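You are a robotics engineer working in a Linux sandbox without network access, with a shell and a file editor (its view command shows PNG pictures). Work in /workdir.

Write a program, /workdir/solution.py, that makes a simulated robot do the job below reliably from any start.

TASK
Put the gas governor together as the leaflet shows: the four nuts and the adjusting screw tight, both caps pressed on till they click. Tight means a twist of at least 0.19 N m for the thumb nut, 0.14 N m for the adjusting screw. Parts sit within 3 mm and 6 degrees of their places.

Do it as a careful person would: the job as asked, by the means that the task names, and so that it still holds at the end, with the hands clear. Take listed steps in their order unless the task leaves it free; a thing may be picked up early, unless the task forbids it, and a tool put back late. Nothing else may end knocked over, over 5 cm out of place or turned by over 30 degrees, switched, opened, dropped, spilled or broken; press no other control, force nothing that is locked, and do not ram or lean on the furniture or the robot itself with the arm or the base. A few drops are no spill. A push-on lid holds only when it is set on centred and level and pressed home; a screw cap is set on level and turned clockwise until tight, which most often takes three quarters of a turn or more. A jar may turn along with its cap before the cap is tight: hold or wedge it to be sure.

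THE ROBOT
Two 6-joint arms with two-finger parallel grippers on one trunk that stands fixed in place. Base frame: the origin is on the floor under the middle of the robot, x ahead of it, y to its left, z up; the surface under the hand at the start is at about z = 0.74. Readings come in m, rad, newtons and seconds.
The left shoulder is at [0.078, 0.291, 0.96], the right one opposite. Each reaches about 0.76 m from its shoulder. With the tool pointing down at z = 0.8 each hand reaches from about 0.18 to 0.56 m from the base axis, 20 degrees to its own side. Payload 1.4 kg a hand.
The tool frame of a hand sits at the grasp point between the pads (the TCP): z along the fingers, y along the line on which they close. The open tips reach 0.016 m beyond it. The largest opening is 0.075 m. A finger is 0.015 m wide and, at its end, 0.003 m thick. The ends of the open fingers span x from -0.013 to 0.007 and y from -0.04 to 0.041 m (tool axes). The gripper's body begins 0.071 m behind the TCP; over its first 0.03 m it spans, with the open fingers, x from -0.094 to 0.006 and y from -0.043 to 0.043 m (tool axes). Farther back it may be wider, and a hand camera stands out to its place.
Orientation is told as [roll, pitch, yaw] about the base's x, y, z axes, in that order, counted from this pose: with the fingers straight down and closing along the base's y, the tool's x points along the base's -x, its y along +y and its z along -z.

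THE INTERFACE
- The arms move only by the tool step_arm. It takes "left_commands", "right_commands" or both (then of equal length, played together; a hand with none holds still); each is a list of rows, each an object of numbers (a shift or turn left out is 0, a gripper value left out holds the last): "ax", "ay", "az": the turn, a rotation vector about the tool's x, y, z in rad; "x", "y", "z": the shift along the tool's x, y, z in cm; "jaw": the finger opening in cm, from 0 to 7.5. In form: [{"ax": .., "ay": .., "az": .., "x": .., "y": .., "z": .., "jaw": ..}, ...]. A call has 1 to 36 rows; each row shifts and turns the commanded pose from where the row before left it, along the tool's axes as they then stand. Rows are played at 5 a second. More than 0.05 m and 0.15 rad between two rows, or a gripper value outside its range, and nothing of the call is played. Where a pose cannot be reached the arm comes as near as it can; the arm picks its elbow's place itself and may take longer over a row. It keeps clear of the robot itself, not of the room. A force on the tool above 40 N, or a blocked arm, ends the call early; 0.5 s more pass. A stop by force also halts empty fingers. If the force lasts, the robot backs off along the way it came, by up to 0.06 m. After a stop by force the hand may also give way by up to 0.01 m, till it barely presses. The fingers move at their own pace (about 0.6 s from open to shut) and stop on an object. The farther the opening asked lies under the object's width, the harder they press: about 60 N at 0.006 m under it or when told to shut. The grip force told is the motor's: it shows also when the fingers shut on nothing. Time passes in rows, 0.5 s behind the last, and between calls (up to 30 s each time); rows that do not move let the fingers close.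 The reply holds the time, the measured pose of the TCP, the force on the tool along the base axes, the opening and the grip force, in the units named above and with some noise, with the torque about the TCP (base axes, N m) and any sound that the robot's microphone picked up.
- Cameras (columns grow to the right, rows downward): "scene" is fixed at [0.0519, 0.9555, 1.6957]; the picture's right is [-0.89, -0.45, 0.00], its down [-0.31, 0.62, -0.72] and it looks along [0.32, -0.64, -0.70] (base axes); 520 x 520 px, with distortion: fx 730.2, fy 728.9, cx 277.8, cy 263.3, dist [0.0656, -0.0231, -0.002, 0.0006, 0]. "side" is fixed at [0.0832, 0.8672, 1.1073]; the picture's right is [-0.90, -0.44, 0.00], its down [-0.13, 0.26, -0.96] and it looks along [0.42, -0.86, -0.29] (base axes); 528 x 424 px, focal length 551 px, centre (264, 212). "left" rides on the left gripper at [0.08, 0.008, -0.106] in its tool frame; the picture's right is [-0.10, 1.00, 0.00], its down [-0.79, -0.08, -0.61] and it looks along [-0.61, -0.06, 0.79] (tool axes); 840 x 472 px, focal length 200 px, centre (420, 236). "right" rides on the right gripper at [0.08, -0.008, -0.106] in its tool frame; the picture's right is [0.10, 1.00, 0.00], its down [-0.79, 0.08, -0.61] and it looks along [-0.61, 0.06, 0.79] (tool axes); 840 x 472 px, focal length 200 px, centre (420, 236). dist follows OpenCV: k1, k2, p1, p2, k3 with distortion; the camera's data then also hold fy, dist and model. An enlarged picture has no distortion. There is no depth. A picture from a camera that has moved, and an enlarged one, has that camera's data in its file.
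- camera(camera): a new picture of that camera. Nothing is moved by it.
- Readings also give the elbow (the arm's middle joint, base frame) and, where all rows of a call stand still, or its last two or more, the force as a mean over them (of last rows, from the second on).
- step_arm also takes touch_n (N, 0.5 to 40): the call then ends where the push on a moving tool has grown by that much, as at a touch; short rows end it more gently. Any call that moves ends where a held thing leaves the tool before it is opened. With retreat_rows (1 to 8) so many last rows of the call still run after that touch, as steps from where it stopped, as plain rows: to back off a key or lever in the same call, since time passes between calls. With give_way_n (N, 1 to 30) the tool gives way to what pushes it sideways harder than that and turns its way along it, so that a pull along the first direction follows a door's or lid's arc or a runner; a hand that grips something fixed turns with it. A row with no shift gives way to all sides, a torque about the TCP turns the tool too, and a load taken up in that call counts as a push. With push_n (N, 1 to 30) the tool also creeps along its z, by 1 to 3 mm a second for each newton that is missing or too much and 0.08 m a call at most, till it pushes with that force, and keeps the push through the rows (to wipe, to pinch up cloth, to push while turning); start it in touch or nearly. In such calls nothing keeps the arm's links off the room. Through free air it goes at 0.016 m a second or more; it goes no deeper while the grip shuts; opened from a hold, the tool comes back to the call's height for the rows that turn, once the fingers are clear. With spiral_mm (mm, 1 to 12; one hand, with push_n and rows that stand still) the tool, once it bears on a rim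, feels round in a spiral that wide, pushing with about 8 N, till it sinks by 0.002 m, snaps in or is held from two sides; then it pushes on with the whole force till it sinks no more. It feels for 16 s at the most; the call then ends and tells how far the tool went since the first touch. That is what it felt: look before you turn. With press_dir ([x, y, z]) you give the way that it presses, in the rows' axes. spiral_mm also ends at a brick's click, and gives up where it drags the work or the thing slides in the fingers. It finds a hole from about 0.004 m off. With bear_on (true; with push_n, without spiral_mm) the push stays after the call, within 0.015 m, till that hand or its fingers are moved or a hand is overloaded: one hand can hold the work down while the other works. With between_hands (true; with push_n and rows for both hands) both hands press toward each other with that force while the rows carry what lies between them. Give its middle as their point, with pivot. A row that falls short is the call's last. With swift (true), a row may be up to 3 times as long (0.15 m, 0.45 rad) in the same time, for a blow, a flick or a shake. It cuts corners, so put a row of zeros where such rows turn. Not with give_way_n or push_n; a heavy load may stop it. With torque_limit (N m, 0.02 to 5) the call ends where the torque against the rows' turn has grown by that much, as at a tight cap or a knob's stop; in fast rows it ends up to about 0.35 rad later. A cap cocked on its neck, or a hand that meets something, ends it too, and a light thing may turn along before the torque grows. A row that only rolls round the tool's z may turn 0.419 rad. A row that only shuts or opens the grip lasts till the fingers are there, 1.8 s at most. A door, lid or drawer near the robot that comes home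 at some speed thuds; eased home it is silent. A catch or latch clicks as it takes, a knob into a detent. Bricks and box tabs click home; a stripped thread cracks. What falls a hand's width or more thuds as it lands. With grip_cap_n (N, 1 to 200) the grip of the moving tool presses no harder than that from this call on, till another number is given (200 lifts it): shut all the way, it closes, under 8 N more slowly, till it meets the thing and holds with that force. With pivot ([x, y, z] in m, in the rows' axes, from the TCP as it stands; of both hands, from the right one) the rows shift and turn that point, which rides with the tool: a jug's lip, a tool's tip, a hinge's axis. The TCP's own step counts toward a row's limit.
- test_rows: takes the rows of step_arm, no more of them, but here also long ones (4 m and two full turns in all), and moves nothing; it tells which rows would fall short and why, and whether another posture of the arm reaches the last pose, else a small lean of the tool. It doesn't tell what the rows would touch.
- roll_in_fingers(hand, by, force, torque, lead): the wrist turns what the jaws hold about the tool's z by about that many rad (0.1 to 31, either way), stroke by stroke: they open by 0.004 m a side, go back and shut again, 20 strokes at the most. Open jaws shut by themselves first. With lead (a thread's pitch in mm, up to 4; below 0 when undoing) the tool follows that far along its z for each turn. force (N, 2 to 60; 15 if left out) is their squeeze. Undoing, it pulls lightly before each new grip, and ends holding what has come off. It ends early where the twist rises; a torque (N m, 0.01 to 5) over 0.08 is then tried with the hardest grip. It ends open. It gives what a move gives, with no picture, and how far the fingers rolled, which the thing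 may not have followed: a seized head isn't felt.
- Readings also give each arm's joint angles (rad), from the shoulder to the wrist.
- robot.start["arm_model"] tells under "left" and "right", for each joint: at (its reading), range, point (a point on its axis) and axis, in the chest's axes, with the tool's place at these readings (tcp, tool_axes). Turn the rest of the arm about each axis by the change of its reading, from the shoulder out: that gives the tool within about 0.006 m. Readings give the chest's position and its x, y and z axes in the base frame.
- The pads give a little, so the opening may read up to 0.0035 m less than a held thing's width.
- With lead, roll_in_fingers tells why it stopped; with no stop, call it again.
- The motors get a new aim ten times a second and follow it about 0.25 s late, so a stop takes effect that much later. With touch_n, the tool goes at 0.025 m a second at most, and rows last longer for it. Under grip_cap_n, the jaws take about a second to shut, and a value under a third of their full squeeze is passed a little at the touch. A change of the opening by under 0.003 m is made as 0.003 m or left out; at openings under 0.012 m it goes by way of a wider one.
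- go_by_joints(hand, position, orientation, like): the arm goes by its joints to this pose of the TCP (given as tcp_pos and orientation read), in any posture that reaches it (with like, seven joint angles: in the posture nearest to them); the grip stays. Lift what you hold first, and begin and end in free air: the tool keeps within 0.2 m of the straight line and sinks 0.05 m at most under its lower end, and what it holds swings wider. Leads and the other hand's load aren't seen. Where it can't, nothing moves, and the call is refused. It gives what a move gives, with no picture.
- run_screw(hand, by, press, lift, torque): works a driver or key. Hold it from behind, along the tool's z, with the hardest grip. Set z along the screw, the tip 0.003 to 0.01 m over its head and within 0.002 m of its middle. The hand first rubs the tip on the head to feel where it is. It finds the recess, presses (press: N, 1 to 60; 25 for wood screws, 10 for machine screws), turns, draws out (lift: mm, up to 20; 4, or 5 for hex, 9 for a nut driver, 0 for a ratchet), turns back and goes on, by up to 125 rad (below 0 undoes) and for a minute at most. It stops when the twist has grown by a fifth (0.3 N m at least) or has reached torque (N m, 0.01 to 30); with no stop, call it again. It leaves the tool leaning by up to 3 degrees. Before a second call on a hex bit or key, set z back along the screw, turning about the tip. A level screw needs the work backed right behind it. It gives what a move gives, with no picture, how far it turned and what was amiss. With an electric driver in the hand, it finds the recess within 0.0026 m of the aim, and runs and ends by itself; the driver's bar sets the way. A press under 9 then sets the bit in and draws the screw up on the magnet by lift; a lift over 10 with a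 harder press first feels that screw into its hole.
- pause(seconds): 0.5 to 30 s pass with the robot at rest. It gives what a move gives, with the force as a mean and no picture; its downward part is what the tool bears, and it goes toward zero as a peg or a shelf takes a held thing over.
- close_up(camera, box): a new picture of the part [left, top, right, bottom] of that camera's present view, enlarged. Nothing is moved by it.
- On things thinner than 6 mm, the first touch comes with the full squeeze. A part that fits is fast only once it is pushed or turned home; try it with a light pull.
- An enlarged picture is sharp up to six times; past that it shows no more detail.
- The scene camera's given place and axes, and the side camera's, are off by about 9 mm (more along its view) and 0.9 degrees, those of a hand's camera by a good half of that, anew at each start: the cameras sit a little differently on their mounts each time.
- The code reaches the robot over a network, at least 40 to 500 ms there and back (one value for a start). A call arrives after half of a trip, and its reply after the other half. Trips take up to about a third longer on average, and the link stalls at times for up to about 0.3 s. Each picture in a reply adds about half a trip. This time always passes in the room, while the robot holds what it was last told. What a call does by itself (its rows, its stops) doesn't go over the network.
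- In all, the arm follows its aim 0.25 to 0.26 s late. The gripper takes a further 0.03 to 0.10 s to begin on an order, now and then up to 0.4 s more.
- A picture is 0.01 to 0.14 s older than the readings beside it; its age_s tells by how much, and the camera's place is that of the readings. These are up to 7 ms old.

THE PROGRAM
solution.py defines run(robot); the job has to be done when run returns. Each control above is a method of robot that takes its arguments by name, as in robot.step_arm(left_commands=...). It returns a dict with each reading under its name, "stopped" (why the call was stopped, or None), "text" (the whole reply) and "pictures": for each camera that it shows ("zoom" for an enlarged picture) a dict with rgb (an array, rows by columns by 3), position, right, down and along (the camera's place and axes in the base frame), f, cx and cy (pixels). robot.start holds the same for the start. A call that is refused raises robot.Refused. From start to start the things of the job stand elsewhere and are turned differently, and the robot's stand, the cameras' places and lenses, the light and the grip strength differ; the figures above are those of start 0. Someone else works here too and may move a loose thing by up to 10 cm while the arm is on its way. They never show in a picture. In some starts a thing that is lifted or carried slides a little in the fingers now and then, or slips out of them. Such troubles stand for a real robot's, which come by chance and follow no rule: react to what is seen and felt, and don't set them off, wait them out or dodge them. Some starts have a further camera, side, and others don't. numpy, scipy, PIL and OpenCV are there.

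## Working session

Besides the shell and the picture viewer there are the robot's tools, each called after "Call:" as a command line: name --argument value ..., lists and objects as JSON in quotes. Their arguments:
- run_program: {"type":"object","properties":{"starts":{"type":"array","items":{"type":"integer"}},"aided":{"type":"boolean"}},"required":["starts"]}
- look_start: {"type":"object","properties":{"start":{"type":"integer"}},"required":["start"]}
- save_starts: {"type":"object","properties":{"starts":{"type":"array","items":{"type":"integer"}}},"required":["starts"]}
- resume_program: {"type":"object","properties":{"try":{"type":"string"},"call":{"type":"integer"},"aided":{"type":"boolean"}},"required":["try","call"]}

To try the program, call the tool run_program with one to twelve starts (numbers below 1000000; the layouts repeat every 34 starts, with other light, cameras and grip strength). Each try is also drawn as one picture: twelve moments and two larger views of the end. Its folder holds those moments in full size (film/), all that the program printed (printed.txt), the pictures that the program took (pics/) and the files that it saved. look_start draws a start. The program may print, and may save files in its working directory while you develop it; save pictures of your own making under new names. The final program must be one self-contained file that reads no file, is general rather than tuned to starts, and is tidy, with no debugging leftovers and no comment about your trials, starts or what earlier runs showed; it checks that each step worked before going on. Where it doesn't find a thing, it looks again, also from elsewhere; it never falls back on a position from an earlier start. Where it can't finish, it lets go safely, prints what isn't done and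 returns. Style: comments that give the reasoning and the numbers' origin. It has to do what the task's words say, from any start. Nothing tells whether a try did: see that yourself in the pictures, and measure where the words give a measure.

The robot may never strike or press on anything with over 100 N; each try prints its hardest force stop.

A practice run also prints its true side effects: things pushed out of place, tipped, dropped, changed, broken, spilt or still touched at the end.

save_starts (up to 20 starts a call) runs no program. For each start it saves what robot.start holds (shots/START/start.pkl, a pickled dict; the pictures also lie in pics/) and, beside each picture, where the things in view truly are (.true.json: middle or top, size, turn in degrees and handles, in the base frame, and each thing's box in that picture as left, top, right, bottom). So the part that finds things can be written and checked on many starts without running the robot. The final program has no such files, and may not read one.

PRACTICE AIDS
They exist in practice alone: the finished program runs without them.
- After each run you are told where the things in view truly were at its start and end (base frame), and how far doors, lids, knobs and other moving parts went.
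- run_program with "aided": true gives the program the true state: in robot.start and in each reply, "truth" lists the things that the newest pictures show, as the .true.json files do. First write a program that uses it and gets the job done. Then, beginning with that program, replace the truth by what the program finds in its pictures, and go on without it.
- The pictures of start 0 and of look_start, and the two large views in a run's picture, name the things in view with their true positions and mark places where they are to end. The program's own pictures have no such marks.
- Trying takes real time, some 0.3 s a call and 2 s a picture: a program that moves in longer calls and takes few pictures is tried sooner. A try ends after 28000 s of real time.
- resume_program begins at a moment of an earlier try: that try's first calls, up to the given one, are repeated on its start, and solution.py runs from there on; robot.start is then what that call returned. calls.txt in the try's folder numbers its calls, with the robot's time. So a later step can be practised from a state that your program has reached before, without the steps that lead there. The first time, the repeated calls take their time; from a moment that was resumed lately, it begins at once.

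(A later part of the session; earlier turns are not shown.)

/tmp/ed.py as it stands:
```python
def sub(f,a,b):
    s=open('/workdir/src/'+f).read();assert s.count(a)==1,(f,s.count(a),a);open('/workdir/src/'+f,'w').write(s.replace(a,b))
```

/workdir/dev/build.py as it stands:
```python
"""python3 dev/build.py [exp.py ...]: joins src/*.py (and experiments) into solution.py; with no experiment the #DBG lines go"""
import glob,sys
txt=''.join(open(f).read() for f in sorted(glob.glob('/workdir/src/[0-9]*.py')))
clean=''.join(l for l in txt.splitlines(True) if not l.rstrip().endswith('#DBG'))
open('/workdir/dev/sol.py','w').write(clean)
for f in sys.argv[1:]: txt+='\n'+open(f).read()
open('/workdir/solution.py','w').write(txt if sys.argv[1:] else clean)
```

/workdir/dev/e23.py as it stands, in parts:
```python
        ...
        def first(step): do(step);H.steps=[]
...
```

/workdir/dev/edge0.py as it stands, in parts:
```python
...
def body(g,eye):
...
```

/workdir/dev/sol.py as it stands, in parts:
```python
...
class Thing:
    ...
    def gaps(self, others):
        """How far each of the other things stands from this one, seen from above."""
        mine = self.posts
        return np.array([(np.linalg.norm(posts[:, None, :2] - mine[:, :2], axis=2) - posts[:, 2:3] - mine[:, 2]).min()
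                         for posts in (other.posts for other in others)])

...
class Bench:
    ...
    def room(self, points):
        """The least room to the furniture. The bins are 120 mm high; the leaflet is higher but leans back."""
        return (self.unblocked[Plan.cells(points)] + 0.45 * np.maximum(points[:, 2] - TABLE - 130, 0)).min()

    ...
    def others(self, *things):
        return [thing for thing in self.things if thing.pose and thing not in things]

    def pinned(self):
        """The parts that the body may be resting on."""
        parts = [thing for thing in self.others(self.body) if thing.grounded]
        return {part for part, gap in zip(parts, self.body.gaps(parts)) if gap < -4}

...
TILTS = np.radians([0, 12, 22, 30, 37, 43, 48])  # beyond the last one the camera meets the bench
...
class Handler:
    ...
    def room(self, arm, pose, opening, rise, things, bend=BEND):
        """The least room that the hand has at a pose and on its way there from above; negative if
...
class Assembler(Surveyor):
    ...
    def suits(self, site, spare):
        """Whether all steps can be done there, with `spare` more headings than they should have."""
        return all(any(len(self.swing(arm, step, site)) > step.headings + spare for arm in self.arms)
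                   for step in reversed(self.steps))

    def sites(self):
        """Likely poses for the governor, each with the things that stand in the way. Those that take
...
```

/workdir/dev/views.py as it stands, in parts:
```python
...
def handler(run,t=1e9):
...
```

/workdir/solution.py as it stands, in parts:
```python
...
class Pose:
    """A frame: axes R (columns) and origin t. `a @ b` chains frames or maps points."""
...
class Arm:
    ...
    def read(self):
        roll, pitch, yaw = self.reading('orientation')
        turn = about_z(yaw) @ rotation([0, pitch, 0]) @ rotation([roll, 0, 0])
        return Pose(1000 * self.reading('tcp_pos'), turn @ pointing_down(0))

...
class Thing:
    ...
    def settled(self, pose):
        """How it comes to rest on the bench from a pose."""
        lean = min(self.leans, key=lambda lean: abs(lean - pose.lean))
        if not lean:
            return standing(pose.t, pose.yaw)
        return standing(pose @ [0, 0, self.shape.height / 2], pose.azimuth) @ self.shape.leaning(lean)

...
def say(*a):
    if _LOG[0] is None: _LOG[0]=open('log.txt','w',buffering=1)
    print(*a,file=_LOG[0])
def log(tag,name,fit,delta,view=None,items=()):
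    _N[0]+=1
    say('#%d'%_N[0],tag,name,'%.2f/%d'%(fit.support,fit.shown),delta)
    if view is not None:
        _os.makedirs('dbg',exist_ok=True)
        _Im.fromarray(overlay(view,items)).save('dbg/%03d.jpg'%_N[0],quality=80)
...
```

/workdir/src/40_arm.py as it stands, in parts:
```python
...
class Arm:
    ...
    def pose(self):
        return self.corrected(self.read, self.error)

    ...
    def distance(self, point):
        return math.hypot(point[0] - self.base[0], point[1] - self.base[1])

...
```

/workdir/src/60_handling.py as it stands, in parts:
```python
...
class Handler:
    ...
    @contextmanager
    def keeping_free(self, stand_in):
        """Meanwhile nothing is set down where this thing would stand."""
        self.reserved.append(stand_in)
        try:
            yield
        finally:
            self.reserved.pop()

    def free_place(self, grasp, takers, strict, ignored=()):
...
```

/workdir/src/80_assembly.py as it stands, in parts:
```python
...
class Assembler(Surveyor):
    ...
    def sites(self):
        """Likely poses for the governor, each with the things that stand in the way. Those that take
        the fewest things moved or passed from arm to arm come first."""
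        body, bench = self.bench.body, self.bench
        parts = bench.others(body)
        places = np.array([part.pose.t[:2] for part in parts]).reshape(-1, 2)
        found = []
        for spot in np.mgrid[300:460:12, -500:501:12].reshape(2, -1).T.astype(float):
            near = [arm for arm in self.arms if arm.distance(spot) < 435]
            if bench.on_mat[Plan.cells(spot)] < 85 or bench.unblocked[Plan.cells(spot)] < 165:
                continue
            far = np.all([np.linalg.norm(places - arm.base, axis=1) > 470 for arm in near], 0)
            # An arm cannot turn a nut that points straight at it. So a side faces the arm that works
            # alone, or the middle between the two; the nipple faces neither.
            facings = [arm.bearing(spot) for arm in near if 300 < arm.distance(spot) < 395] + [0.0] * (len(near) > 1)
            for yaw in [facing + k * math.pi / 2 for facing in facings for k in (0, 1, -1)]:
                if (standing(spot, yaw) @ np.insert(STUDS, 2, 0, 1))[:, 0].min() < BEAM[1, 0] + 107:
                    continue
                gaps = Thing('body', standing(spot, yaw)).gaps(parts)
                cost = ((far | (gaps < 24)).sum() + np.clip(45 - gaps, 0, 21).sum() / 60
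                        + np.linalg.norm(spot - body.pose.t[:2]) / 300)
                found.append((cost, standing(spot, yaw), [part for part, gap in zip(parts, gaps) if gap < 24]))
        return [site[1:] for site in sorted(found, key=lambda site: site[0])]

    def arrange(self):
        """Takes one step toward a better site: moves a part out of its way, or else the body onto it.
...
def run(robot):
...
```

```bash
cd /workdir; grep -h "strayed" runs/081_*/log.txt | wc -l; grep "strayed" runs/081_*/log.txt | cut -c1-150 | head -40; echo; grep -v "^ *calibrate\|^ *observe" runs/081_start222/log.txt | cut -c1-190 | tail -70
```

```text
0

surveyed 394.6 [('filter ring', [409.0, 43.0]), ('valve spindle', [302.0, 521.0]), ('diaphragm', [534.0, 432.0]), ('spring', [382.0, 220.0]), ('spring button', [510.0, 299.0]), ('cover', [31
site [312.00  52.00 740.00] -90 left 0 35 []
#44 observe body 0.78/472 [1.18 0.12 0.41 0.18]
#45 observe body 0.79/446 [-0.85 -0.29  0.09 -0.12]
t420 l lower p [380.35 109.56 780.54] F [-1.30  0.30  0.00] w47.0 g0 
t421 l lower p [379.62 109.69 777.18] F [ 1.10 -0.40  0.30] w47.0 g0 
t423 l shut p [380.22 109.17 778.17] F [ 0.60 -0.20 -0.10] w35.6 g50 
#46 inspect body 0.74/323 [-0.10 -0.10  0.35  0.12  0.53  0.47]
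TROUBLE the filter ring is not where it was 431.9
  over 180 [ 477.55 -452.86 1029.91] [ 250.00 -430.00 1028.00] [-67.78 -75.52 -54.05]
#47 examine filter ring 0.00/0 [404.00 232.74 740.00   0.00   0.00   0.00]
#48 examine filter ring 0.00/0 [386.00 481.78 740.00   0.00   0.00   0.00]
surveyed 537.1 [('filter ring', None), ('valve spindle', [302.0, 521.0]), ('diaphragm', [534.0, 432.0]), ('spring', [382.0, 220.0]), ('spring button', [510.0, 299.0]), ('cover', [315.0, 351.
#49 inspect body 0.67/343 [ 5.12 -0.41  1.56 -0.59  5.32  1.92]
t554 l lower p [363.38 114.98 779.03] F [ 0.20  0.90 -0.80] w34.8 g50 stopped in row 8 (left hand): the force on the tool changed 
t556 l lower p [363.28 115.29 778.73] F [ 2.90 -1.30  2.10] w34.8 g50 stopped in row 5 (left hand): the force on the tool changed 
#50 observe body 0.77/470 [ 0.49  0.38  0.73 -0.03]
#51 observe body 0.77/479 [-0.30  0.27 -0.11  0.07]
#52 sight filter ring 0.19/161 [-1.44  0.04 37.69 12.00  2.72]
#53 observe body 0.75/476 [-0.04  0.56 -0.05  0.14]
#54 sight filter ring 0.17/162 [-0.77 -1.19 37.47 12.00  2.94]
#55 observe body 0.78/466 [-1.03 -2.09  0.35 -0.26]
#56 sight filter ring 0.21/160 [-0.72  1.49 38.64 12.00  2.39]
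#57 examine filter ring 0.00/140 [385.64 212.98 737.95   0.13   0.00   0.00]
#58 examine filter ring 0.00/167 [368.52 479.72 738.71   0.15   0.00   0.00]
  over 120 [ 247.84 -429.20  968.00] [ 466.91 -212.78  967.93] [-78.83 -81.23 146.65]
#59 examine filter ring 0.00/130 [ 521.88 -210.34  738.17    0.04    0.00    0.00]
  face [422.89  81.46] 168 0 30
  over 140 [ 443.55 -217.95  987.93] [ 250.00 -430.00  988.00] [149.75 -73.57 -72.05]
#60 examine filter ring 0.00/42 [406.55  71.21 739.86   0.00   0.00   0.00]
#61 examine filter ring 0.11/170 [680.01 453.77 742.11   0.09   0.00   0.11]
#62 examine filter ring 0.20/170 [669.24 602.56 747.62   0.24   0.00   0.20]
surveyed 678.8 [('filter ring', None), ('valve spindle', [302.0, 521.0]), ('diaphragm', [534.0, 432.0]), ('spring', [382.0, 220.0]), ('spring button', [510.0, 299.0]), ('cover', [315.0, 351.
#63 observe body 0.77/477 [ 0.06  1.41 -0.22  0.26]
#64 sight filter ring 0.20/159 [-1.48 -0.05 37.82 12.00  2.75]
#65 observe body 0.77/473 [-0.09  0.24  0.07 -0.02]
#66 sight filter ring 0.17/163 [-0.49 -0.46 35.61 12.00  2.13]
#67 observe body 0.78/464 [-0.66 -2.06  0.35 -0.24]
#68 sight filter ring 0.20/158 [-0.72  1.50 38.27 12.00  3.13]
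  over 180 [ 501.80 -367.05 1029.43] [ 250.00 -430.00 1028.11] [ 19.98 -64.67 -54.00]
#69 examine filter ring 0.01/167 [396.72 144.42 739.42   0.03   0.00   0.01]
#70 examine filter ring 0.00/149 [386.07 226.27 739.40   0.08   0.00   0.00]
#71 examine filter ring 0.00/167 [367.54 479.40 739.63   0.38   0.00   0.00]
  face [ 540.54 -200.13] 168 0.8 95
  over 180 [ 248.80 -429.81 1028.11] [ 341.52 -246.89 1028.10] [-51.33 -54.28 125.11]
#72 examine filter ring 0.00/134 [ 516.33 -208.05  740.10    0.24    0.00    0.00]
  over 160 [ 396.82 -234.68 1008.10] [ 250.00 -430.00 1008.11] [137.15 -65.59 -63.00]
#73 examine filter ring 0.00/46 [407.73  76.51 740.15   0.01   0.00   0.00]
  over 180 [ 249.20 -429.61 1028.11] [ 534.00 -248.80 1026.81] [-51.41 -58.65 138.88]
#74 examine filter ring 0.18/169 [ 680.80 -221.57  744.46    0.14    0.00    0.18]
  over 180 [ 533.91 -247.95 1026.82] [ 250.00 -430.00 1028.11] [140.92 -58.59 -54.00]
#75 examine filter ring 0.16/170 [668.71  75.00 736.94   0.24   0.00   0.16]
#76 examine filter ring 0.21/169 [670.38 603.09 745.90   0.26   0.00   0.21]
surveyed 824.7 [('filter ring', None), ('valve spindle', [302.0, 521.0]), ('diaphragm', [534.0, 432.0]), ('spring', [382.0, 220.0]), ('spring button', [510.0, 299.0]), ('cover', [315.0, 351.
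#77 observe body 0.76/478 [-0.80  0.27 -0.24  0.00]
#78 sight filter ring 0.20/167 [-0.62  0.25 36.42 12.00  0.45]
#79 observe body 0.76/470 [ 0.20  0.74 -0.35  0.23]
#80 sight filter ring 0.17/160 [-0.96 -1.26 38.37 12.00  2.22]
#81 observe body 0.79/463 [-0.63 -1.99  0.56 -0.23]
#82 sight filter ring 0.20/160 [-0.70  1.50 38.28 12.00  3.19]
TROUBLE not found: filter ring 842.3
FAILED Trouble('not found: filter ring') 842.3 real 484
Traceback (most recent call last):
  File "solution.py", line 2358, in run
    try: H.assemble();say('DONE',H.link.reply['time_s'],'real',round(_time.time()-t0))
         ~~~~~~~~~~^^
  File "solution.py", line 2246, in assemble
    raise Trouble('not found: ' + ', '.join(thing.name for thing in self.bench.missing()))
<run_path>.Trouble: not found: filter ring
```

View /workdir/runs/081_start222/film.png

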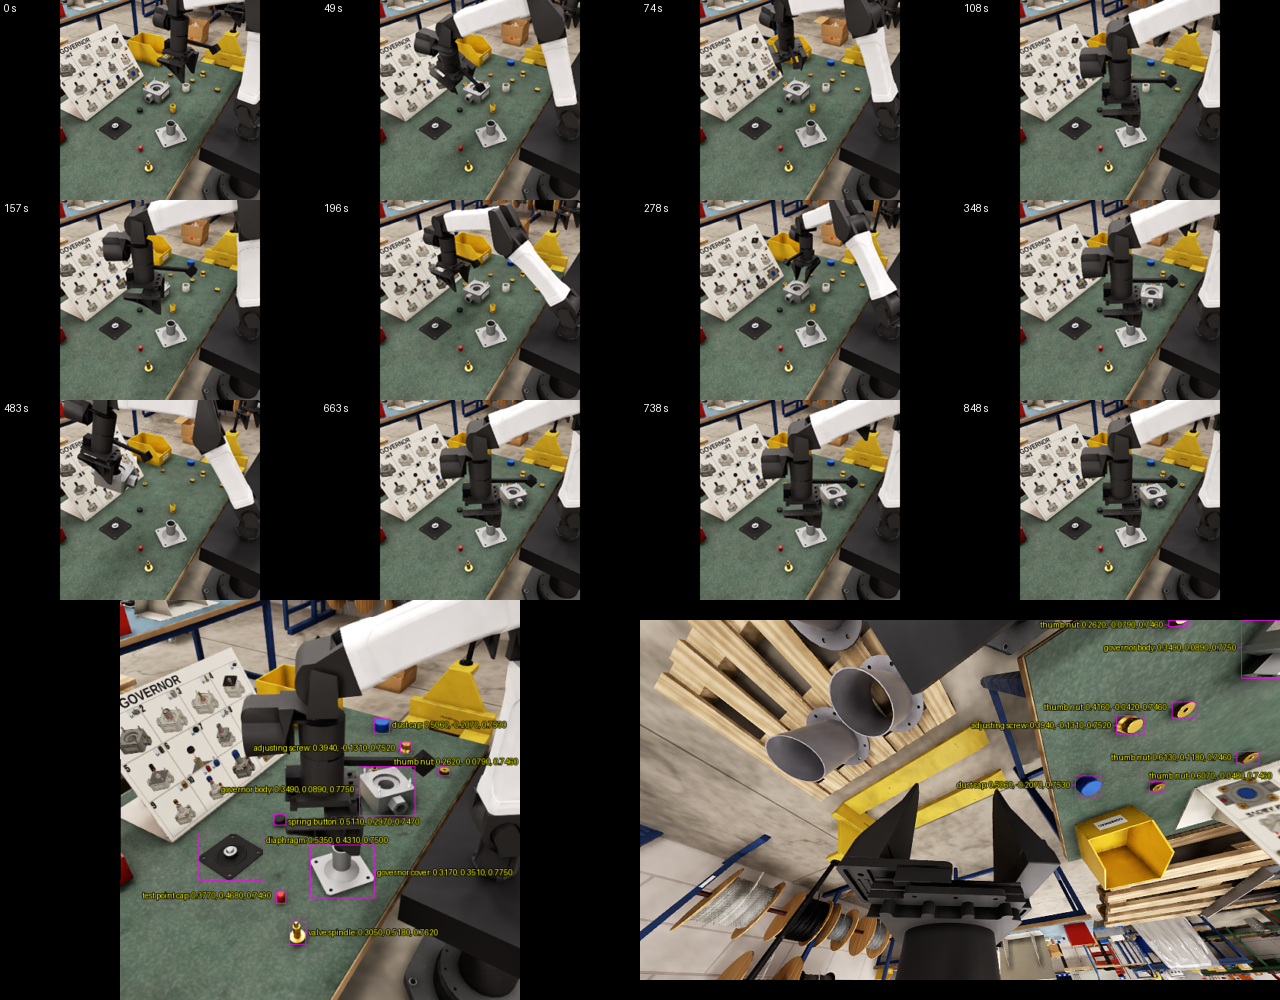

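```bash
cd /workdir; grep -n "" runs/081_start222/log.txt | sed -n 25,75p | cut -c1-200; sed -n 122,150p src/80_assembly.py; grep -n "def assemble" -B3 -A50 src/80_assembly.py; grep -n "def ceiling" -A8 src/50_bench.py; grep -n "def gaps" -A8 src/50_bench.py
```

```text
25:#24 examine thumb nut 0.66/157 [613.90 116.12 738.55   0.06   0.32   0.66]
26:#25 examine filter ring 0.83/167 [409.19  43.18 739.58   0.38   0.21   0.83]
27:#26 examine thumb nut 0.65/157 [549.39 -28.58 743.49   0.39   0.31   0.65]
28:#27 examine thumb nut 0.60/156 [272.30 -29.03 743.11   0.52   0.21   0.60]
29:#28 examine thumb nut 0.67/156 [418.96 -39.95 743.08   0.47   0.18   0.67]
30:#29 examine adjusting screw 0.69/175 [ 397.51 -129.21  743.28    0.75    0.10    0.69]
31:#30 examine dust cap 0.78/162 [ 510.17 -207.40  741.26    0.53    0.00    0.78]
32:surveyed 229.4 [('body', [514.0, 153.0]), ('filter ring', [409.0, 43.0]), ('valve spindle', [302.0, 521.0]), ('diaphragm', [534.0, 432.0]), ('spring', [382.0, 220.0]), ('spring button', [510.0, 299
33:site [312.00  52.00 740.00] -90 left 0 35 ['thumb nut']
34:shift thumb nut [272.30 -29.03] [260.00 -80.00] 0 0 right 0
35:#31 observe thumb nut 0.73/156 [-2.25 -0.94  3.11  0.00]
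36:#32 observe thumb nut 0.71/156 [-0.67  0.61  0.39 -0.00]
37:t246 r lower p [268.95 -28.87 763.04] F [ 0.50 -0.40  0.60] w36.0 g0 
38:t248 r shut p [268.63 -29.27 762.76] F [-0.30  0.20  0.30] w23.2 g29 
39:#33 inspect thumb nut 0.70/125 [ 0.34  0.66 -0.04  0.51  0.75  0.00]
40:#34 inspect thumb nut 0.73/125 [-0.07 -0.03  0.11  0.03 -0.02 -0.00]
41:t262 r lower p [260.36 -80.09 761.71] F [-1.10 -0.50  0.00] w23.2 g30 stopped in row 6 (right hand): the force on the tool changed
42:t263 r lower p [260.26 -79.99 761.72] F [ 0.70 -1.40  0.00] w23.2 g30 stopped in row 3 (right hand): the force on the tool changed
43:#35 observe thumb nut 0.72/156 [0.21 0.01 2.45 0.00]
44:site [312.00  52.00 740.00] -90 left 0 35 []
45:#36 observe body 0.77/476 [-1.38 -1.11 -1.04 -0.24]
46:#37 observe body 0.79/441 [-0.08  0.18  0.41  0.11]
47:t290 l lower p [479.87 158.24 778.90] F [-2.40  1.40 -0.20] w47.0 g0 
48:t291 l lower p [481.36 159.05 777.58] F [-1.60  0.90  0.90] w47.0 g0 
49:t296 l shut p [480.86 158.75 776.99] F [-2.10  0.40 -0.60] w35.6 g50 
50:#38 inspect body 0.75/323 [-0.09 -0.48  0.29  0.07  0.17 -0.08]
51:  STOP t306 stopped in row 17 (left hand): the held thing left the tool; the commanded pose is now the measured one
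52:TROUBLE the body is not in the fingers 307.1
53:  over 180 [ 477.76 -452.27 1028.50] [ 250.00 -430.00 1028.00] [-66.46 -75.67 -54.05]
54:#39 examine body 0.76/524 [351.51  92.31 740.79   0.52   0.00   0.76]
55:#40 examine thumb nut 0.00/103 [301.85 522.82 740.37   0.16   0.00   0.00]
56:#41 examine thumb nut 0.00/130 [370.95 474.59 739.75   0.05   0.00   0.00]
57:#42 examine thumb nut 0.00/54 [392.49 217.96 738.20   0.19   0.00   0.00]
58:#43 examine thumb nut 0.65/157 [611.48 -48.52 742.28   0.27   0.00   0.65]
59:surveyed 394.6 [('filter ring', [409.0, 43.0]), ('valve spindle', [302.0, 521.0]), ('diaphragm', [534.0, 432.0]), ('spring', [382.0, 220.0]), ('spring button', [510.0, 299.0]), ('cover', [315.0, 35
60:site [312.00  52.00 740.00] -90 left 0 35 []
61:#44 observe body 0.78/472 [1.18 0.12 0.41 0.18]
62:#45 observe body 0.79/446 [-0.85 -0.29  0.09 -0.12]
63:t420 l lower p [380.35 109.56 780.54] F [-1.30  0.30  0.00] w47.0 g0 
64:t421 l lower p [379.62 109.69 777.18] F [ 1.10 -0.40  0.30] w47.0 g0 
65:t423 l shut p [380.22 109.17 778.17] F [ 0.60 -0.20 -0.10] w35.6 g50 
66:#46 inspect body 0.74/323 [-0.10 -0.10  0.35  0.12  0.53  0.47]
67:TROUBLE the filter ring is not where it was 431.9
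68:  over 180 [ 477.55 -452.86 1029.91] [ 250.00 -430.00 1028.00] [-67.78 -75.52 -54.05]
69:#47 examine filter ring 0.00/0 [404.00 232.74 740.00   0.00   0.00   0.00]
70:#48 examine filter ring 0.00/0 [386.00 481.78 740.00   0.00   0.00   0.00]
71:surveyed 537.1 [('filter ring', None), ('valve spindle', [302.0, 521.0]), ('diaphragm', [534.0, 432.0]), ('spring', [382.0, 220.0]), ('spring button', [510.0, 299.0]), ('cover', [315.0, 351.0]), ('
72:#49 inspect body 0.67/343 [ 5.12 -0.41  1.56 -0.59  5.32  1.92]
73:t554 l lower p [363.38 114.98 779.03] F [ 0.20  0.90 -0.80] w34.8 g50 stopped in row 8 (left hand): the force on the tool changed 
74:t556 l lower p [363.28 115.29 778.73] F [ 2.90 -1.30  2.10] w34.8 g50 stopped in row 5 (left hand): the force on the tool changed 
75:#50 observe body 0.77/470 [ 0.49  0.38  0.73 -0.03]
        grasps = self.grasps(body, self.arms, TILTS, self.bench.others(body), 0.0)[:40]
        fast = self.bench.pinned()  # and parts for which no other place was found
        for site, in_the_way in self.sites():
            things = self.bench.others(body, *in_the_way)
            grasp = next((grasp for grasp in grasps if fast.isdisjoint(in_the_way)
                          and self.room(grasp.arm, grasp.pose(site), grasp.width + 8, grasp.rise, things) > 7), None)
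            if grasp and self.suits(site, 4):
                say('site', site.t, round(math.degrees(site.yaw)), grasp.arm.name, round(math.degrees(grasp.tilt)), round(grasp.width), [t.name for t in in_the_way])  #DBG
                if not in_the_way:
                    self.pick(grasp)
                    self.set_down(grasp.arm, site)
                    return True
                with self.keeping_free(Thing('body', site)):
                    if self.shift(in_the_way[0], [min(self.arms, key=lambda arm: arm.distance(site.t))], False):
                        return True
                fast.add(in_the_way[0])
        return self.shift(body, self.arms, True) or self.free(body)

    # setting parts in

    def note(self, step, placed):
        step.placed = placed
        self.bench.body.shape = self.built.plus(step.shape, (*step.at, step.height)) if placed else self.built

    def set_in(self, arm, step, heading):
        """Lowers the held part to where it rests in the governor, and lets go."""
        body, grasp = self.bench.body, arm.grasp

        def tool(height):
461-        self.note(step, True)
462-        self.done.append(self.steps.pop(0))
463-
464:    def assemble(self):
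465-        """Works through the steps. After trouble it takes stock and tries again, eight times for each step."""
466-        self.calibrate()
467-        troubles = 0
468-        while self.steps:
469-            step = self.steps[0]
470-            try:
471-                for swerve in (0, 0.2, -0.2) if troubles or not self.ready(step) else ():
472-                    if self.bench.missing():
473-                        self.survey(swerve)
474-                        check_survey(self)  #DBG
475-                    self.empty_hands()
476-                    lost = any(thing.name == step.name for thing in self.bench.missing())
477-                    if lost and self.bench.body.pose and not step.placed:
478-                        self.search_governor(step)
479-                if not self.ready(step):
480-                    troubles = math.inf
481-                    raise Trouble('not found: ' + ', '.join(thing.name for thing in self.bench.missing()))
482-                dump(self)  #DBG
483-                # Only the bare body can be lifted.
484-                for _ in range(10 if self.bench.body.shape is SHAPES['body'] else 0):
485-                    if self.suits(self.bench.body.pose, 2) and not self.bench.pinned() or not self.arrange():
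486-                        break
487-                    dump(self)  #DBG
488-                say('STEP', step.name, self.link.reply['time_s'])  #DBG
489-                self.do(step)
490-                troubles = 0
491-            except Trouble as trouble:
492-                say('TROUBLE', trouble, self.link.reply['time_s'])  #DBG
493-                troubles += 1
494-                if troubles > 8:
495-                    raise
496-                print(f'Trying again, as {trouble}.')
497-
498-    def leave(self):
499-        """Stands whatever is still in the fingers on the bench, and takes both hands clear."""
500-        for _ in range(3):
501-            try:
502-                self.empty_hands()
503-                for arm in sorted(self.arms, key=lambda arm: arm is not self.active):
504-                    self.park(arm)
505-                return
506-            except Trouble as trouble:
507-                print(f'While clearing the hands: {trouble}.')
508-
509-
510-def run(robot):
511-    assembler = Assembler(robot)
512-    try:
513-        assembler.assemble()
514-    except Trouble as trouble:
221:    def ceiling(self):
222-        """A height that clears all things by 16 mm."""
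223-        return 16 + max((thing.pose.t[2] if thing.pose else TABLE) + thing.shape.height for thing in self.things)
37:    def gaps(self, others):
38-        """How far each of the other things stands from this one, seen from above."""
39-        mine = self.posts
40-        return np.array([(np.linalg.norm(posts[:, None, :2] - mine[:, :2], axis=2) - posts[:, 2:3] - mine[:, 2]).min()
41-                         for posts in (other.posts for other in others)])
42-
43-    def settled(self, pose):
44-        """How it comes to rest on the bench from a pose."""
45-        lean = min(self.leans, key=lambda lean: abs(lean - pose.lean))
```

```bash
cd /workdir; for r in $(ls -d runs/0[4-8]*_start*); do [ -f $r/log.txt ] || continue; if grep -q "^site" $r/log.txt; then n=$(grep -c "the body is not in the fingers" $r/log.txt); echo "$r $n $(grep -c '^DONE' $r/log.txt) $(grep -c 'is not in the fingers' $r/log.txt)"; fi; done > /tmp/bs.txt; wc -l < /tmp/bs.txt; awk '$2>0' /tmp/bs.txt; awk '$4>0' /tmp/bs.txt | wc -l; cat dev/q30.py | head -40; ls runs/081_start222/state | head; grep -n "def dump" -A14 dev/dbg.py
```

```text
151
runs/041_start12 1 1 1
runs/043_start46 1 1 1
runs/043_start51 1 1 1
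runs/048_start80 2 1 2
runs/048_start84 3 1 3
runs/055_start115 1 1 1
runs/058_start114 2 0 2
runs/067_start200 1 1 6
runs/069_start181 1 1 3
runs/070_start178 1 1 1
runs/074_start186 2 1 4
runs/081_start220 2 1 3
runs/081_start222 1 0 1
59
from views import *
def pic(run,n):
    im=Image.open(f'/workdir/runs/{run}/dbg/%03d.jpg'%n);F,T=thumbs(run)
    return F[abs(T-np.array(im.convert('L').resize((24,14),Image.BOX),'f4')).mean((1,2)).argmin()]
if __name__=='__main__':
  for run,t,n,side in (('074_start192',990,129,0),('070_start173',899,69,1)):
    H=handler(run,t);arm=H.arms[side];g=pic(run,n)
    p=json.load(open(g[:-3]+'json'));read=camera_of(p)@arm.mount0.inv();pose=arm.corrected(read,arm.error)
    print(run,'tcp',pose.t,'z',pose.R[:,2],'x',pose.R[:,0],'angles',inverse(read,arm.base),'body',H.bench.body.pose.t,H.bench.body.shape.height)
    pose=pose.raised(770-pose.t[2])
    a=inverse(pose,arm.base);bearing,shoulder,elbow,pitch,yaw,roll=a
    wc=pose.t-pose.R@HAND;hang=shoulder+elbow+pitch-math.pi
    out=np.array([math.cos(bearing),math.sin(bearing),0])
    w=wc+WRIST*math.sin(hang)*out+WRIST*math.cos(hang)*UP
    e=np.r_[arm.base,0]+(SHOULDER[0]+UPPER_ARM*math.sin(shoulder))*out+UP*(SHOULDER[1]+UPPER_ARM*math.cos(shoulder))
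    print(' wrist centre',wc,'wrist pitch',w,'elbow',e,'angles',a)
    print(' room',H.bench.room(np.array([wc,w])),[ (H.bench.unblocked[Plan.cells(q)]) for q in (wc,w)], clearance(pose@Gripper(40).hull(),[H.bench.body]))
0229.pkl
0266.pkl
0394.pkl
47:def dump(H):
48-    link=H.link;_os.makedirs('state',exist_ok=True)
49-    st=dict(arms=[(a.mount.t,a.mount.R,a.error,a.lens) for a in H.arms],things=[(t.name,t.pose and (t.pose.t,t.pose.R)) for t in H.bench.things],
50-        maps=(H.bench.on_mat.astype('f2'),H.bench.unblocked.astype('f2')),active=H.active and H.active.name,steps=[(s.placed,s.turned) for s in H.steps],t=link.reply['time_s'])
51-    _pk.dump(st,open('state/%04d.pkl'%link.reply['time_s'],'wb'))
52-def restore(robot):
53-    import zlib,base64
54-    D=_pk.loads(zlib.decompress(base64.b64decode(STATES[min(STATES,key=lambda t:abs(t-robot.start['time_s']))])))
55-    H=Assembler.__new__(Assembler);H.link=Link(robot);H.bench=Bench();H.reserved=[];H.arms=[]
56-    for name,(t,R,e,lens) in zip(('left','right'),D['arms']):
57-        a=Arm.__new__(Arm);a.link,a.name,a.side=H.link,name,1 if name=='left' else -1
58-        a.base=np.array([60.,300.*a.side]);a.mount=Pose(t,R);a.error=np.array(e);a.lens=lens;a.grasp=None;H.arms.append(a)
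59-    H.active={'left':H.arms[0],'right':H.arms[1],None:None}[D['active']]
60-    H.bench.things=[Thing(n,p and Pose(*p)) for n,p in D['things']];b=H.bench.body=[t for t in H.bench.things if t.name=='body'][0]
61-    H.bench.on_mat,H.bench.unblocked=[cv2.resize(m.astype('f4')*2,None,fx=3,fy=3)[1:,1:][:430,:760] for m in D['maps']];H.bench.free|=H.bench.unblocked>0
```

```bash
cd /workdir; python3 dev/build.py >/dev/null; grep -n "def handler" -A22 dev/views.py; ls -d runs/0[67]*_start*/state runs/081*/state | wc -l
```

```text
7:def handler(run,t=1e9):
8-    r=R();r.start=pickle.load(open('/workdir/shots/0/start.pkl','rb'));H=Assembler(r)
9-    F=sorted(glob.glob(f'/workdir/runs/{run}/state/*.pkl'));f=([f for f in F if int(f[-8:-4])<=t] or F[:1])[-1];D=pickle.load(open(f,'rb'))
10-    for a,(tt,Rm,e,l) in zip(H.arms,D['arms']): a.mount0=a.mount;a.mount=Pose(tt,Rm);a.error=e
11-    H.bench.things=[Thing(n,p and Pose(*p)) for n,p in D['things']];b=H.bench.body=[t for t in H.bench.things if t.name=='body'][0]
12-    H.bench.on_mat,H.bench.unblocked=[m.astype(float) for m in D['maps']]
13-    for st in H.steps[:-len(D['steps'])]: b.shape=b.shape.plus(st.shape,(*st.at,st.seat))
14-    H.steps=H.steps[-len(D['steps']):]
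15-    return H
16-def view_of(H,f,arm,opening=75):
17-    p=json.load(open(f[:-3]+'json'));p['rgb']=np.array(Image.open(f).convert('RGB'))
18-    read=camera_of(p)@arm.mount0.inv()
19-    return View(p,arm.camera(read,arm.error),[(Gripper(opening),arm.corrected(read,arm.error))])
20-_T={}
21-def thumbs(run):
22-    c=f'/tmp/th_{run}.pkl'
23-    if not os.path.exists(c):
24-        F=sorted(glob.glob(f'/workdir/runs/{run}/pics/*_zoom.png'),key=lambda f:int(os.path.basename(f).split('_')[0]))
25-        pickle.dump((F,np.array([np.array(Image.open(f).convert('L').resize((24,14),Image.BOX)) for f in F],'f4')),open(c,'wb'))
26-    return pickle.load(open(c,'rb'))
27-def logged(run,n,H,pos):
28-    im=Image.open(f'/workdir/runs/{run}/dbg/%03d.jpg'%n);F,T=thumbs(run)
29-    f=F[abs(T-np.array(im.convert('L').resize((24,14),Image.BOX),'f4')).mean((1,2)).argmin()]
124
```

```bash
cd /workdir; nproc; cat > dev/q40.py <<'EOF'
from views import *
import re
from multiprocessing import Pool
runs={}
for d in sorted(glob.glob('/workdir/runs/0[678]*_start*/state')):
    r=d.split('/')[-2]; k=int(r.split('start')[1])%34
    F=sorted(glob.glob(d+'/*.pkl'))
    if F and int(F[0][-8:-4])<330: runs[k]=r
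def under(a,b,parts):
    P=np.array([p.pose.t[:2] for p in parts]); rad=np.array([p.shape.radius for p in parts])
    way=b-a; k=np.clip((P-a)@way/(way@way+1),0,1)
    return np.linalg.norm(a+np.outer(k,way)-P,axis=1)<55+rad
def one(run):
    H=handler(run,0); body=H.bench.body; out=[]
    if any(t.pose is None for t in H.bench.things): return None
    if H.suits(body.pose,2) and not H.bench.pinned(): return run,'stays'
    parts=H.bench.others(body); places=np.array([p.pose.t[:2] for p in parts])
    grasps=H.grasps(body,H.arms,TILTS,parts,0.0)[:40]; S=H.sites(); fast=H.bench.pinned(); ok={}
    def cost(site,W):
        spot=site.t[:2]; near=[a for a in H.arms if a.distance(spot)<435]
        far=np.all([np.linalg.norm(places-a.base,axis=1)>470 for a in near],0); gaps=Thing('body',site).gaps(parts)
        return ((far|(gaps<24)).sum()+np.clip(45-gaps,0,21).sum()/60+np.linalg.norm(spot-body.pose.t[:2])/300+W*(under(body.pose.t[:2],spot,parts)&(gaps>=24)).sum(),(far|(gaps<24)).sum())
    for W in (0,0.5,1.1,2):
        for i in sorted(range(len(S)),key=lambda i:cost(S[i][0],W)[0]):
            site,way=S[i]
            if i not in ok:
                things=H.bench.others(body,*way)
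                g=next((g for g in grasps if fast.isdisjoint(way) and H.room(g.arm,g.pose(site),g.width+8,g.rise,things)>7),None)
                ok[i]=bool(g and H.suits(site,4))
            if ok[i]:
                rest=[p for p in parts if p not in way]; L=np.linalg.norm(site.t[:2]-body.pose.t[:2])
                ex=np.mean([under(p,p,rest).any() for p in np.linspace(body.pose.t[:2],site.t[:2],30)])*L
                out.append((int(L),int(ex),len(way),int(cost(site,0)[1])));break
    return run,out
if __name__=='__main__':
    with Pool(4) as p: R=[r for r in p.map(one,list(runs.values())) if r]
    for r in R: print(r)
    A=np.array([r[1] for r in R if r[1]!='stays' and len(r[1])==4]); print(A.mean(0))
EOF
cd dev; time timeout 240 python3 q40.py
```

```text
2
('073_start204', [(245, 73, 1, 5), (219, 0, 0, 6), (219, 0, 0, 6), (219, 0, 0, 6)])
('081_start2', [(218, 0, 1, 2), (218, 0, 1, 2), (218, 0, 1, 2), (218, 0, 1, 2)])
('075_start148', [(296, 0, 2, 6), (296, 0, 2, 6), (296, 0, 2, 6), (296, 0, 2, 6)])
('073_start205', 'stays')
('073_start210', [(199, 0, 1, 8), (199, 0, 1, 8), (199, 0, 1, 8), (199, 0, 1, 8)])
('081_start8', [(6, 0, 0, 7), (6, 0, 0, 7), (6, 0, 0, 7), (6, 0, 0, 7)])
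('074_start184', [(394, 131, 0, 8), (394, 131, 0, 8), (176, 0, 1, 9), (176, 0, 1, 9)])
('075_start186', [(255, 0, 1, 7), (255, 0, 1, 7), (255, 0, 1, 7), (255, 0, 1, 7)])
('074_start187', [(238, 119, 1, 6), (205, 0, 2, 6), (205, 0, 2, 6), (205, 0, 2, 6)])
('075_start20', [(398, 279, 0, 7), (165, 0, 1, 8), (165, 0, 1, 8), (165, 0, 1, 8)])
('081_start21', [(10, 0, 0, 10), (10, 0, 0, 10), (10, 0, 0, 10), (10, 0, 0, 10)])
('074_start192', [(360, 168, 0, 6), (188, 0, 3, 6), (188, 0, 3, 6), (188, 0, 3, 6)])
('075_start193', [(270, 135, 1, 3), (200, 0, 1, 3), (200, 0, 1, 3), (200, 0, 1, 3)])
('081_start24', 'stays')
('071_start195', [(113, 0, 1, 8), (113, 0, 1, 8), (113, 0, 1, 8), (113, 0, 1, 8)])
('067_start196', 'stays')
('081_start27', [(124, 0, 0, 7), (124, 0, 0, 7), (124, 0, 0, 7), (124, 0, 0, 7)])
('074_start198', 'stays')
('081_start29', [(199, 0, 0, 5), (199, 0, 0, 5), (199, 0, 0, 5), (199, 0, 0, 5)])
('075_start30', [(12, 0, 0, 6), (12, 0, 0, 6), (12, 0, 0, 6), (12, 0, 0, 6)])
('075_start201', [(231, 115, 1, 6), (231, 115, 1, 6), (231, 0, 2, 7), (231, 0, 2, 7)])
('073_start208', 'stays')
('073_start214', [(169, 0, 1, 7), (169, 0, 1, 7), (169, 0, 1, 7), (169, 0, 1, 7)])
('073_start207', [(44, 0, 0, 5), (44, 0, 0, 5), (44, 0, 0, 5), (44, 0, 0, 5)])
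('081_start5', [(387, 206, 0, 7), (183, 0, 0, 8), (183, 0, 0, 8), (183, 0, 0, 8)])
('075_start211', 'stays')
('073_start213', [(336, 78, 1, 8), (347, 0, 2, 8), (347, 0, 2, 8), (347, 0, 2, 8)])
('081_start215', [(225, 52, 2, 7), (225, 52, 2, 7), (225, 52, 2, 7), (127, 0, 0, 9)])
('081_start13', [(54, 0, 0, 5), (54, 0, 0, 5), (54, 0, 0, 5), (54, 0, 0, 5)])
('074_start185', [(349, 151, 2, 5), (349, 151, 2, 5), (98, 0, 1, 8), (98, 0, 1, 8)])
('081_start222', [(226, 105, 1, 4), (226, 105, 1, 4), (221, 0, 2, 5), (221, 0, 2, 5)])
('074_start189', [(152, 0, 1, 9), (152, 0, 1, 9), (152, 0, 1, 9), (152, 0, 1, 9)])
('081_start32', [(321, 224, 0, 9), (321, 224, 0, 9), (164, 0, 3, 9), (164, 0, 3, 9)])
[[215.96  68.00   0.67   6.41]
 [189.04  28.81   0.85   6.52]
 [165.67   1.93   1.04   6.74]
 [162.04   0.00   0.96   6.81]]
real	1m10.352s
user	2m17.924s
sys	0m0.146s
```

```bash
cd /workdir; python3 - <<'EOF'
exec(open('/tmp/ed.py').read())
sub('80_assembly.py','''        """Likely poses for the governor, each with the things that stand in the way. Those that take
        the fewest things moved or passed from arm to arm come first."""
''','''        """Likely poses for the governor, each with the things that stand in the way. Those that take
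        the fewest things moved, passed from arm to arm or passed over come first."""
''')
sub('80_assembly.py','''        places = np.array([part.pose.t[:2] for part in parts]).reshape(-1, 2)
        found = []
''','''        places = np.array([part.pose.t[:2] for part in parts]).reshape(-1, 2)
        radii = np.array([part.shape.radius for part in parts])
        found = []
''')
sub('80_assembly.py','''            # An arm cannot turn a nut that points straight at it.''','''            # Should the body slip on its way, its weight shoots off whatever is under it, 55 mm to either side.
            under = np.linalg.norm(np.linspace(body.pose.t[:2], spot, 20)[:, None] - places, axis=2).min(0) < 55 + radii
            # An arm cannot turn a nut that points straight at it.''')
sub('80_assembly.py','''                        + np.linalg.norm(spot - body.pose.t[:2]) / 300)
''','''                        + 1.2 * (under & (gaps >= 24)).sum() + np.linalg.norm(spot - body.pose.t[:2]) / 300)
''')
sub('80_assembly.py',"                with self.keeping_free(Thing('body', site)):\n","                with self.keeping_free(Thing('body', site), Thing('body', Pose((site.t + body.pose.t) / 2))):\n")
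sub('60_handling.py','''    def keeping_free(self, stand_in):
        """Meanwhile nothing is set down where this thing would stand."""
        self.reserved.append(stand_in)
        try:
            yield
        finally:
            self.reserved.pop()
''','''    def keeping_free(self, *stand_ins):
        """Meanwhile nothing is set down where these things would stand."""
        before, self.reserved = self.reserved, [*self.reserved, *stand_ins]
        try:
            yield
        finally:
            self.reserved = before
''')
EOF
python3 dev/build.py; awk 'length>120' solution.py
cat > dev/q41.py <<'EOF'
from q40 import *
def sim(run):
    H=handler(run,0); body=H.bench.body; log=[]
    if any(t.pose is None for t in H.bench.things): return run,'incomplete'
    def pick(g): H.cur=g
    def set_down(arm,place):
        t=H.cur.thing; a=t.pose.t[:2].copy(); t.pose=t.settled(place)
        if t is body:
            L=np.linalg.norm(a-t.pose.t[:2]); ex=np.mean([under(p,p,H.bench.others(body)).any() for p in np.linspace(a,t.pose.t[:2],30)])*L
            log.append(f'BODY {t.pose.t[:2].round().tolist()} L{int(L)} ex{int(ex)}')
        else: log.append(t.name)
    H.pick,H.set_down=pick,set_down
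    for _ in range(10):
        if H.suits(body.pose,2) and not H.bench.pinned() or not H.arrange(): break
    return run,int(run.split('start')[1])%34,H.suits(body.pose,2),len(H.bench.pinned()),log
if __name__=='__main__':
    with Pool(2) as p:
        for r in p.map(sim,list(runs.values()),1): print(r)
EOF
cd dev; time timeout 400 python3 q41.py
```

```text
('073_start204', 0, True, 0, ['BODY [360.0, 280.0] L219 ex0'])
('081_start2', 2, True, 0, ['thumb nut', 'BODY [324.0, 40.0] L218 ex0'])
('075_start148', 12, True, 0, ['cover', 'thumb nut', 'BODY [360.0, -8.0] L296 ex0'])
('073_start205', 1, True, 0, [])
('073_start210', 6, True, 0, ['thumb nut', 'BODY [348.0, -20.0] L224 ex0'])
('081_start8', 8, True, 0, ['BODY [396.0, 412.0] L6 ex0'])
('074_start184', 14, True, 0, ['spring', 'BODY [432.0, 172.0] L176 ex0'])
('075_start186', 16, True, 0, ['cover', 'BODY [444.0, -248.0] L255 ex0'])
('074_start187', 17, True, 0, ['spring button', 'thumb nut', 'BODY [348.0, -8.0] L200 ex0'])
('075_start20', 20, True, 0, ['diaphragm', 'BODY [432.0, 172.0] L165 ex0'])
('081_start21', 21, True, 0, ['BODY [432.0, 208.0] L10 ex0'])
('074_start192', 22, True, 0, ['thumb nut', 'adjusting screw', 'test point cap', 'BODY [360.0, 4.0] L176 ex0'])
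('075_start193', 23, True, 0, ['thumb nut', 'BODY [324.0, 40.0] L200 ex0'])
('081_start24', 24, True, 0, [])
('071_start195', 25, True, 0, ['thumb nut', 'BODY [312.0, 52.0] L113 ex0'])
('067_start196', 26, True, 0, [])
('081_start27', 27, True, 0, ['BODY [444.0, 220.0] L124 ex0'])
('074_start198', 28, True, 0, [])
('081_start29', 29, True, 0, ['BODY [348.0, 4.0] L199 ex0'])
('075_start30', 30, True, 0, ['BODY [408.0, 220.0] L12 ex0'])
('075_start201', 31, True, 0, ['valve spindle', 'thumb nut', 'BODY [336.0, 28.0] L231 ex0'])
('073_start208', 4, True, 0, [])
('073_start214', 10, True, 0, ['thumb nut', 'BODY [348.0, 16.0] L157 ex0'])
('073_start207', 3, True, 0, ['BODY [324.0, 148.0] L44 ex0'])
('081_start5', 5, True, 0, ['BODY [396.0, -152.0] L183 ex0'])
('075_start211', 7, True, 0, [])
('073_start213', 9, True, 0, ['diaphragm', 'cover', 'BODY [336.0, 28.0] L347 ex0'])
('081_start215', 11, True, 0, ['cover', 'thumb nut', 'BODY [348.0, -20.0] L225 ex52'])
('081_start13', 13, True, 0, ['BODY [432.0, 196.0] L54 ex0'])
('074_start185', 15, True, 0, ['thumb nut', 'BODY [444.0, -296.0] L98 ex0'])
('081_start222', 18, True, 0, ['filter ring', 'thumb nut', 'BODY [324.0, 40.0] L221 ex0'])
('074_start189', 19, True, 0, ['thumb nut', 'BODY [360.0, -8.0] L152 ex0'])
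('081_start32', 32, True, 0, ['filter ring', 'thumb nut', 'thumb nut', 'BODY [360.0, 4.0] L164 ex0'])
real	1m37.682s
user	3m3.467s
sys	0m0.215s
```

```bash
cd /workdir; python3 dev/build.py; grep -c "DBG\|say(" solution.py; python3 -m pyflakes solution.py 2>&1 | head; cp solution.py /tmp/solution_082.py; rm -rf /tmp/src_082; cp -r src /tmp/src_082; md5sum solution.py; diff /tmp/solution_076.py solution.py | grep -c '^[<>]'; ls runs | grep -E "_start(238|252|255|258|260|261|269|243|247|253|256|270)$"
```

```text
0
python3.13: No module named pyflakes
398c3cf04ee8caa554134d45c862d543  solution.py
50
```

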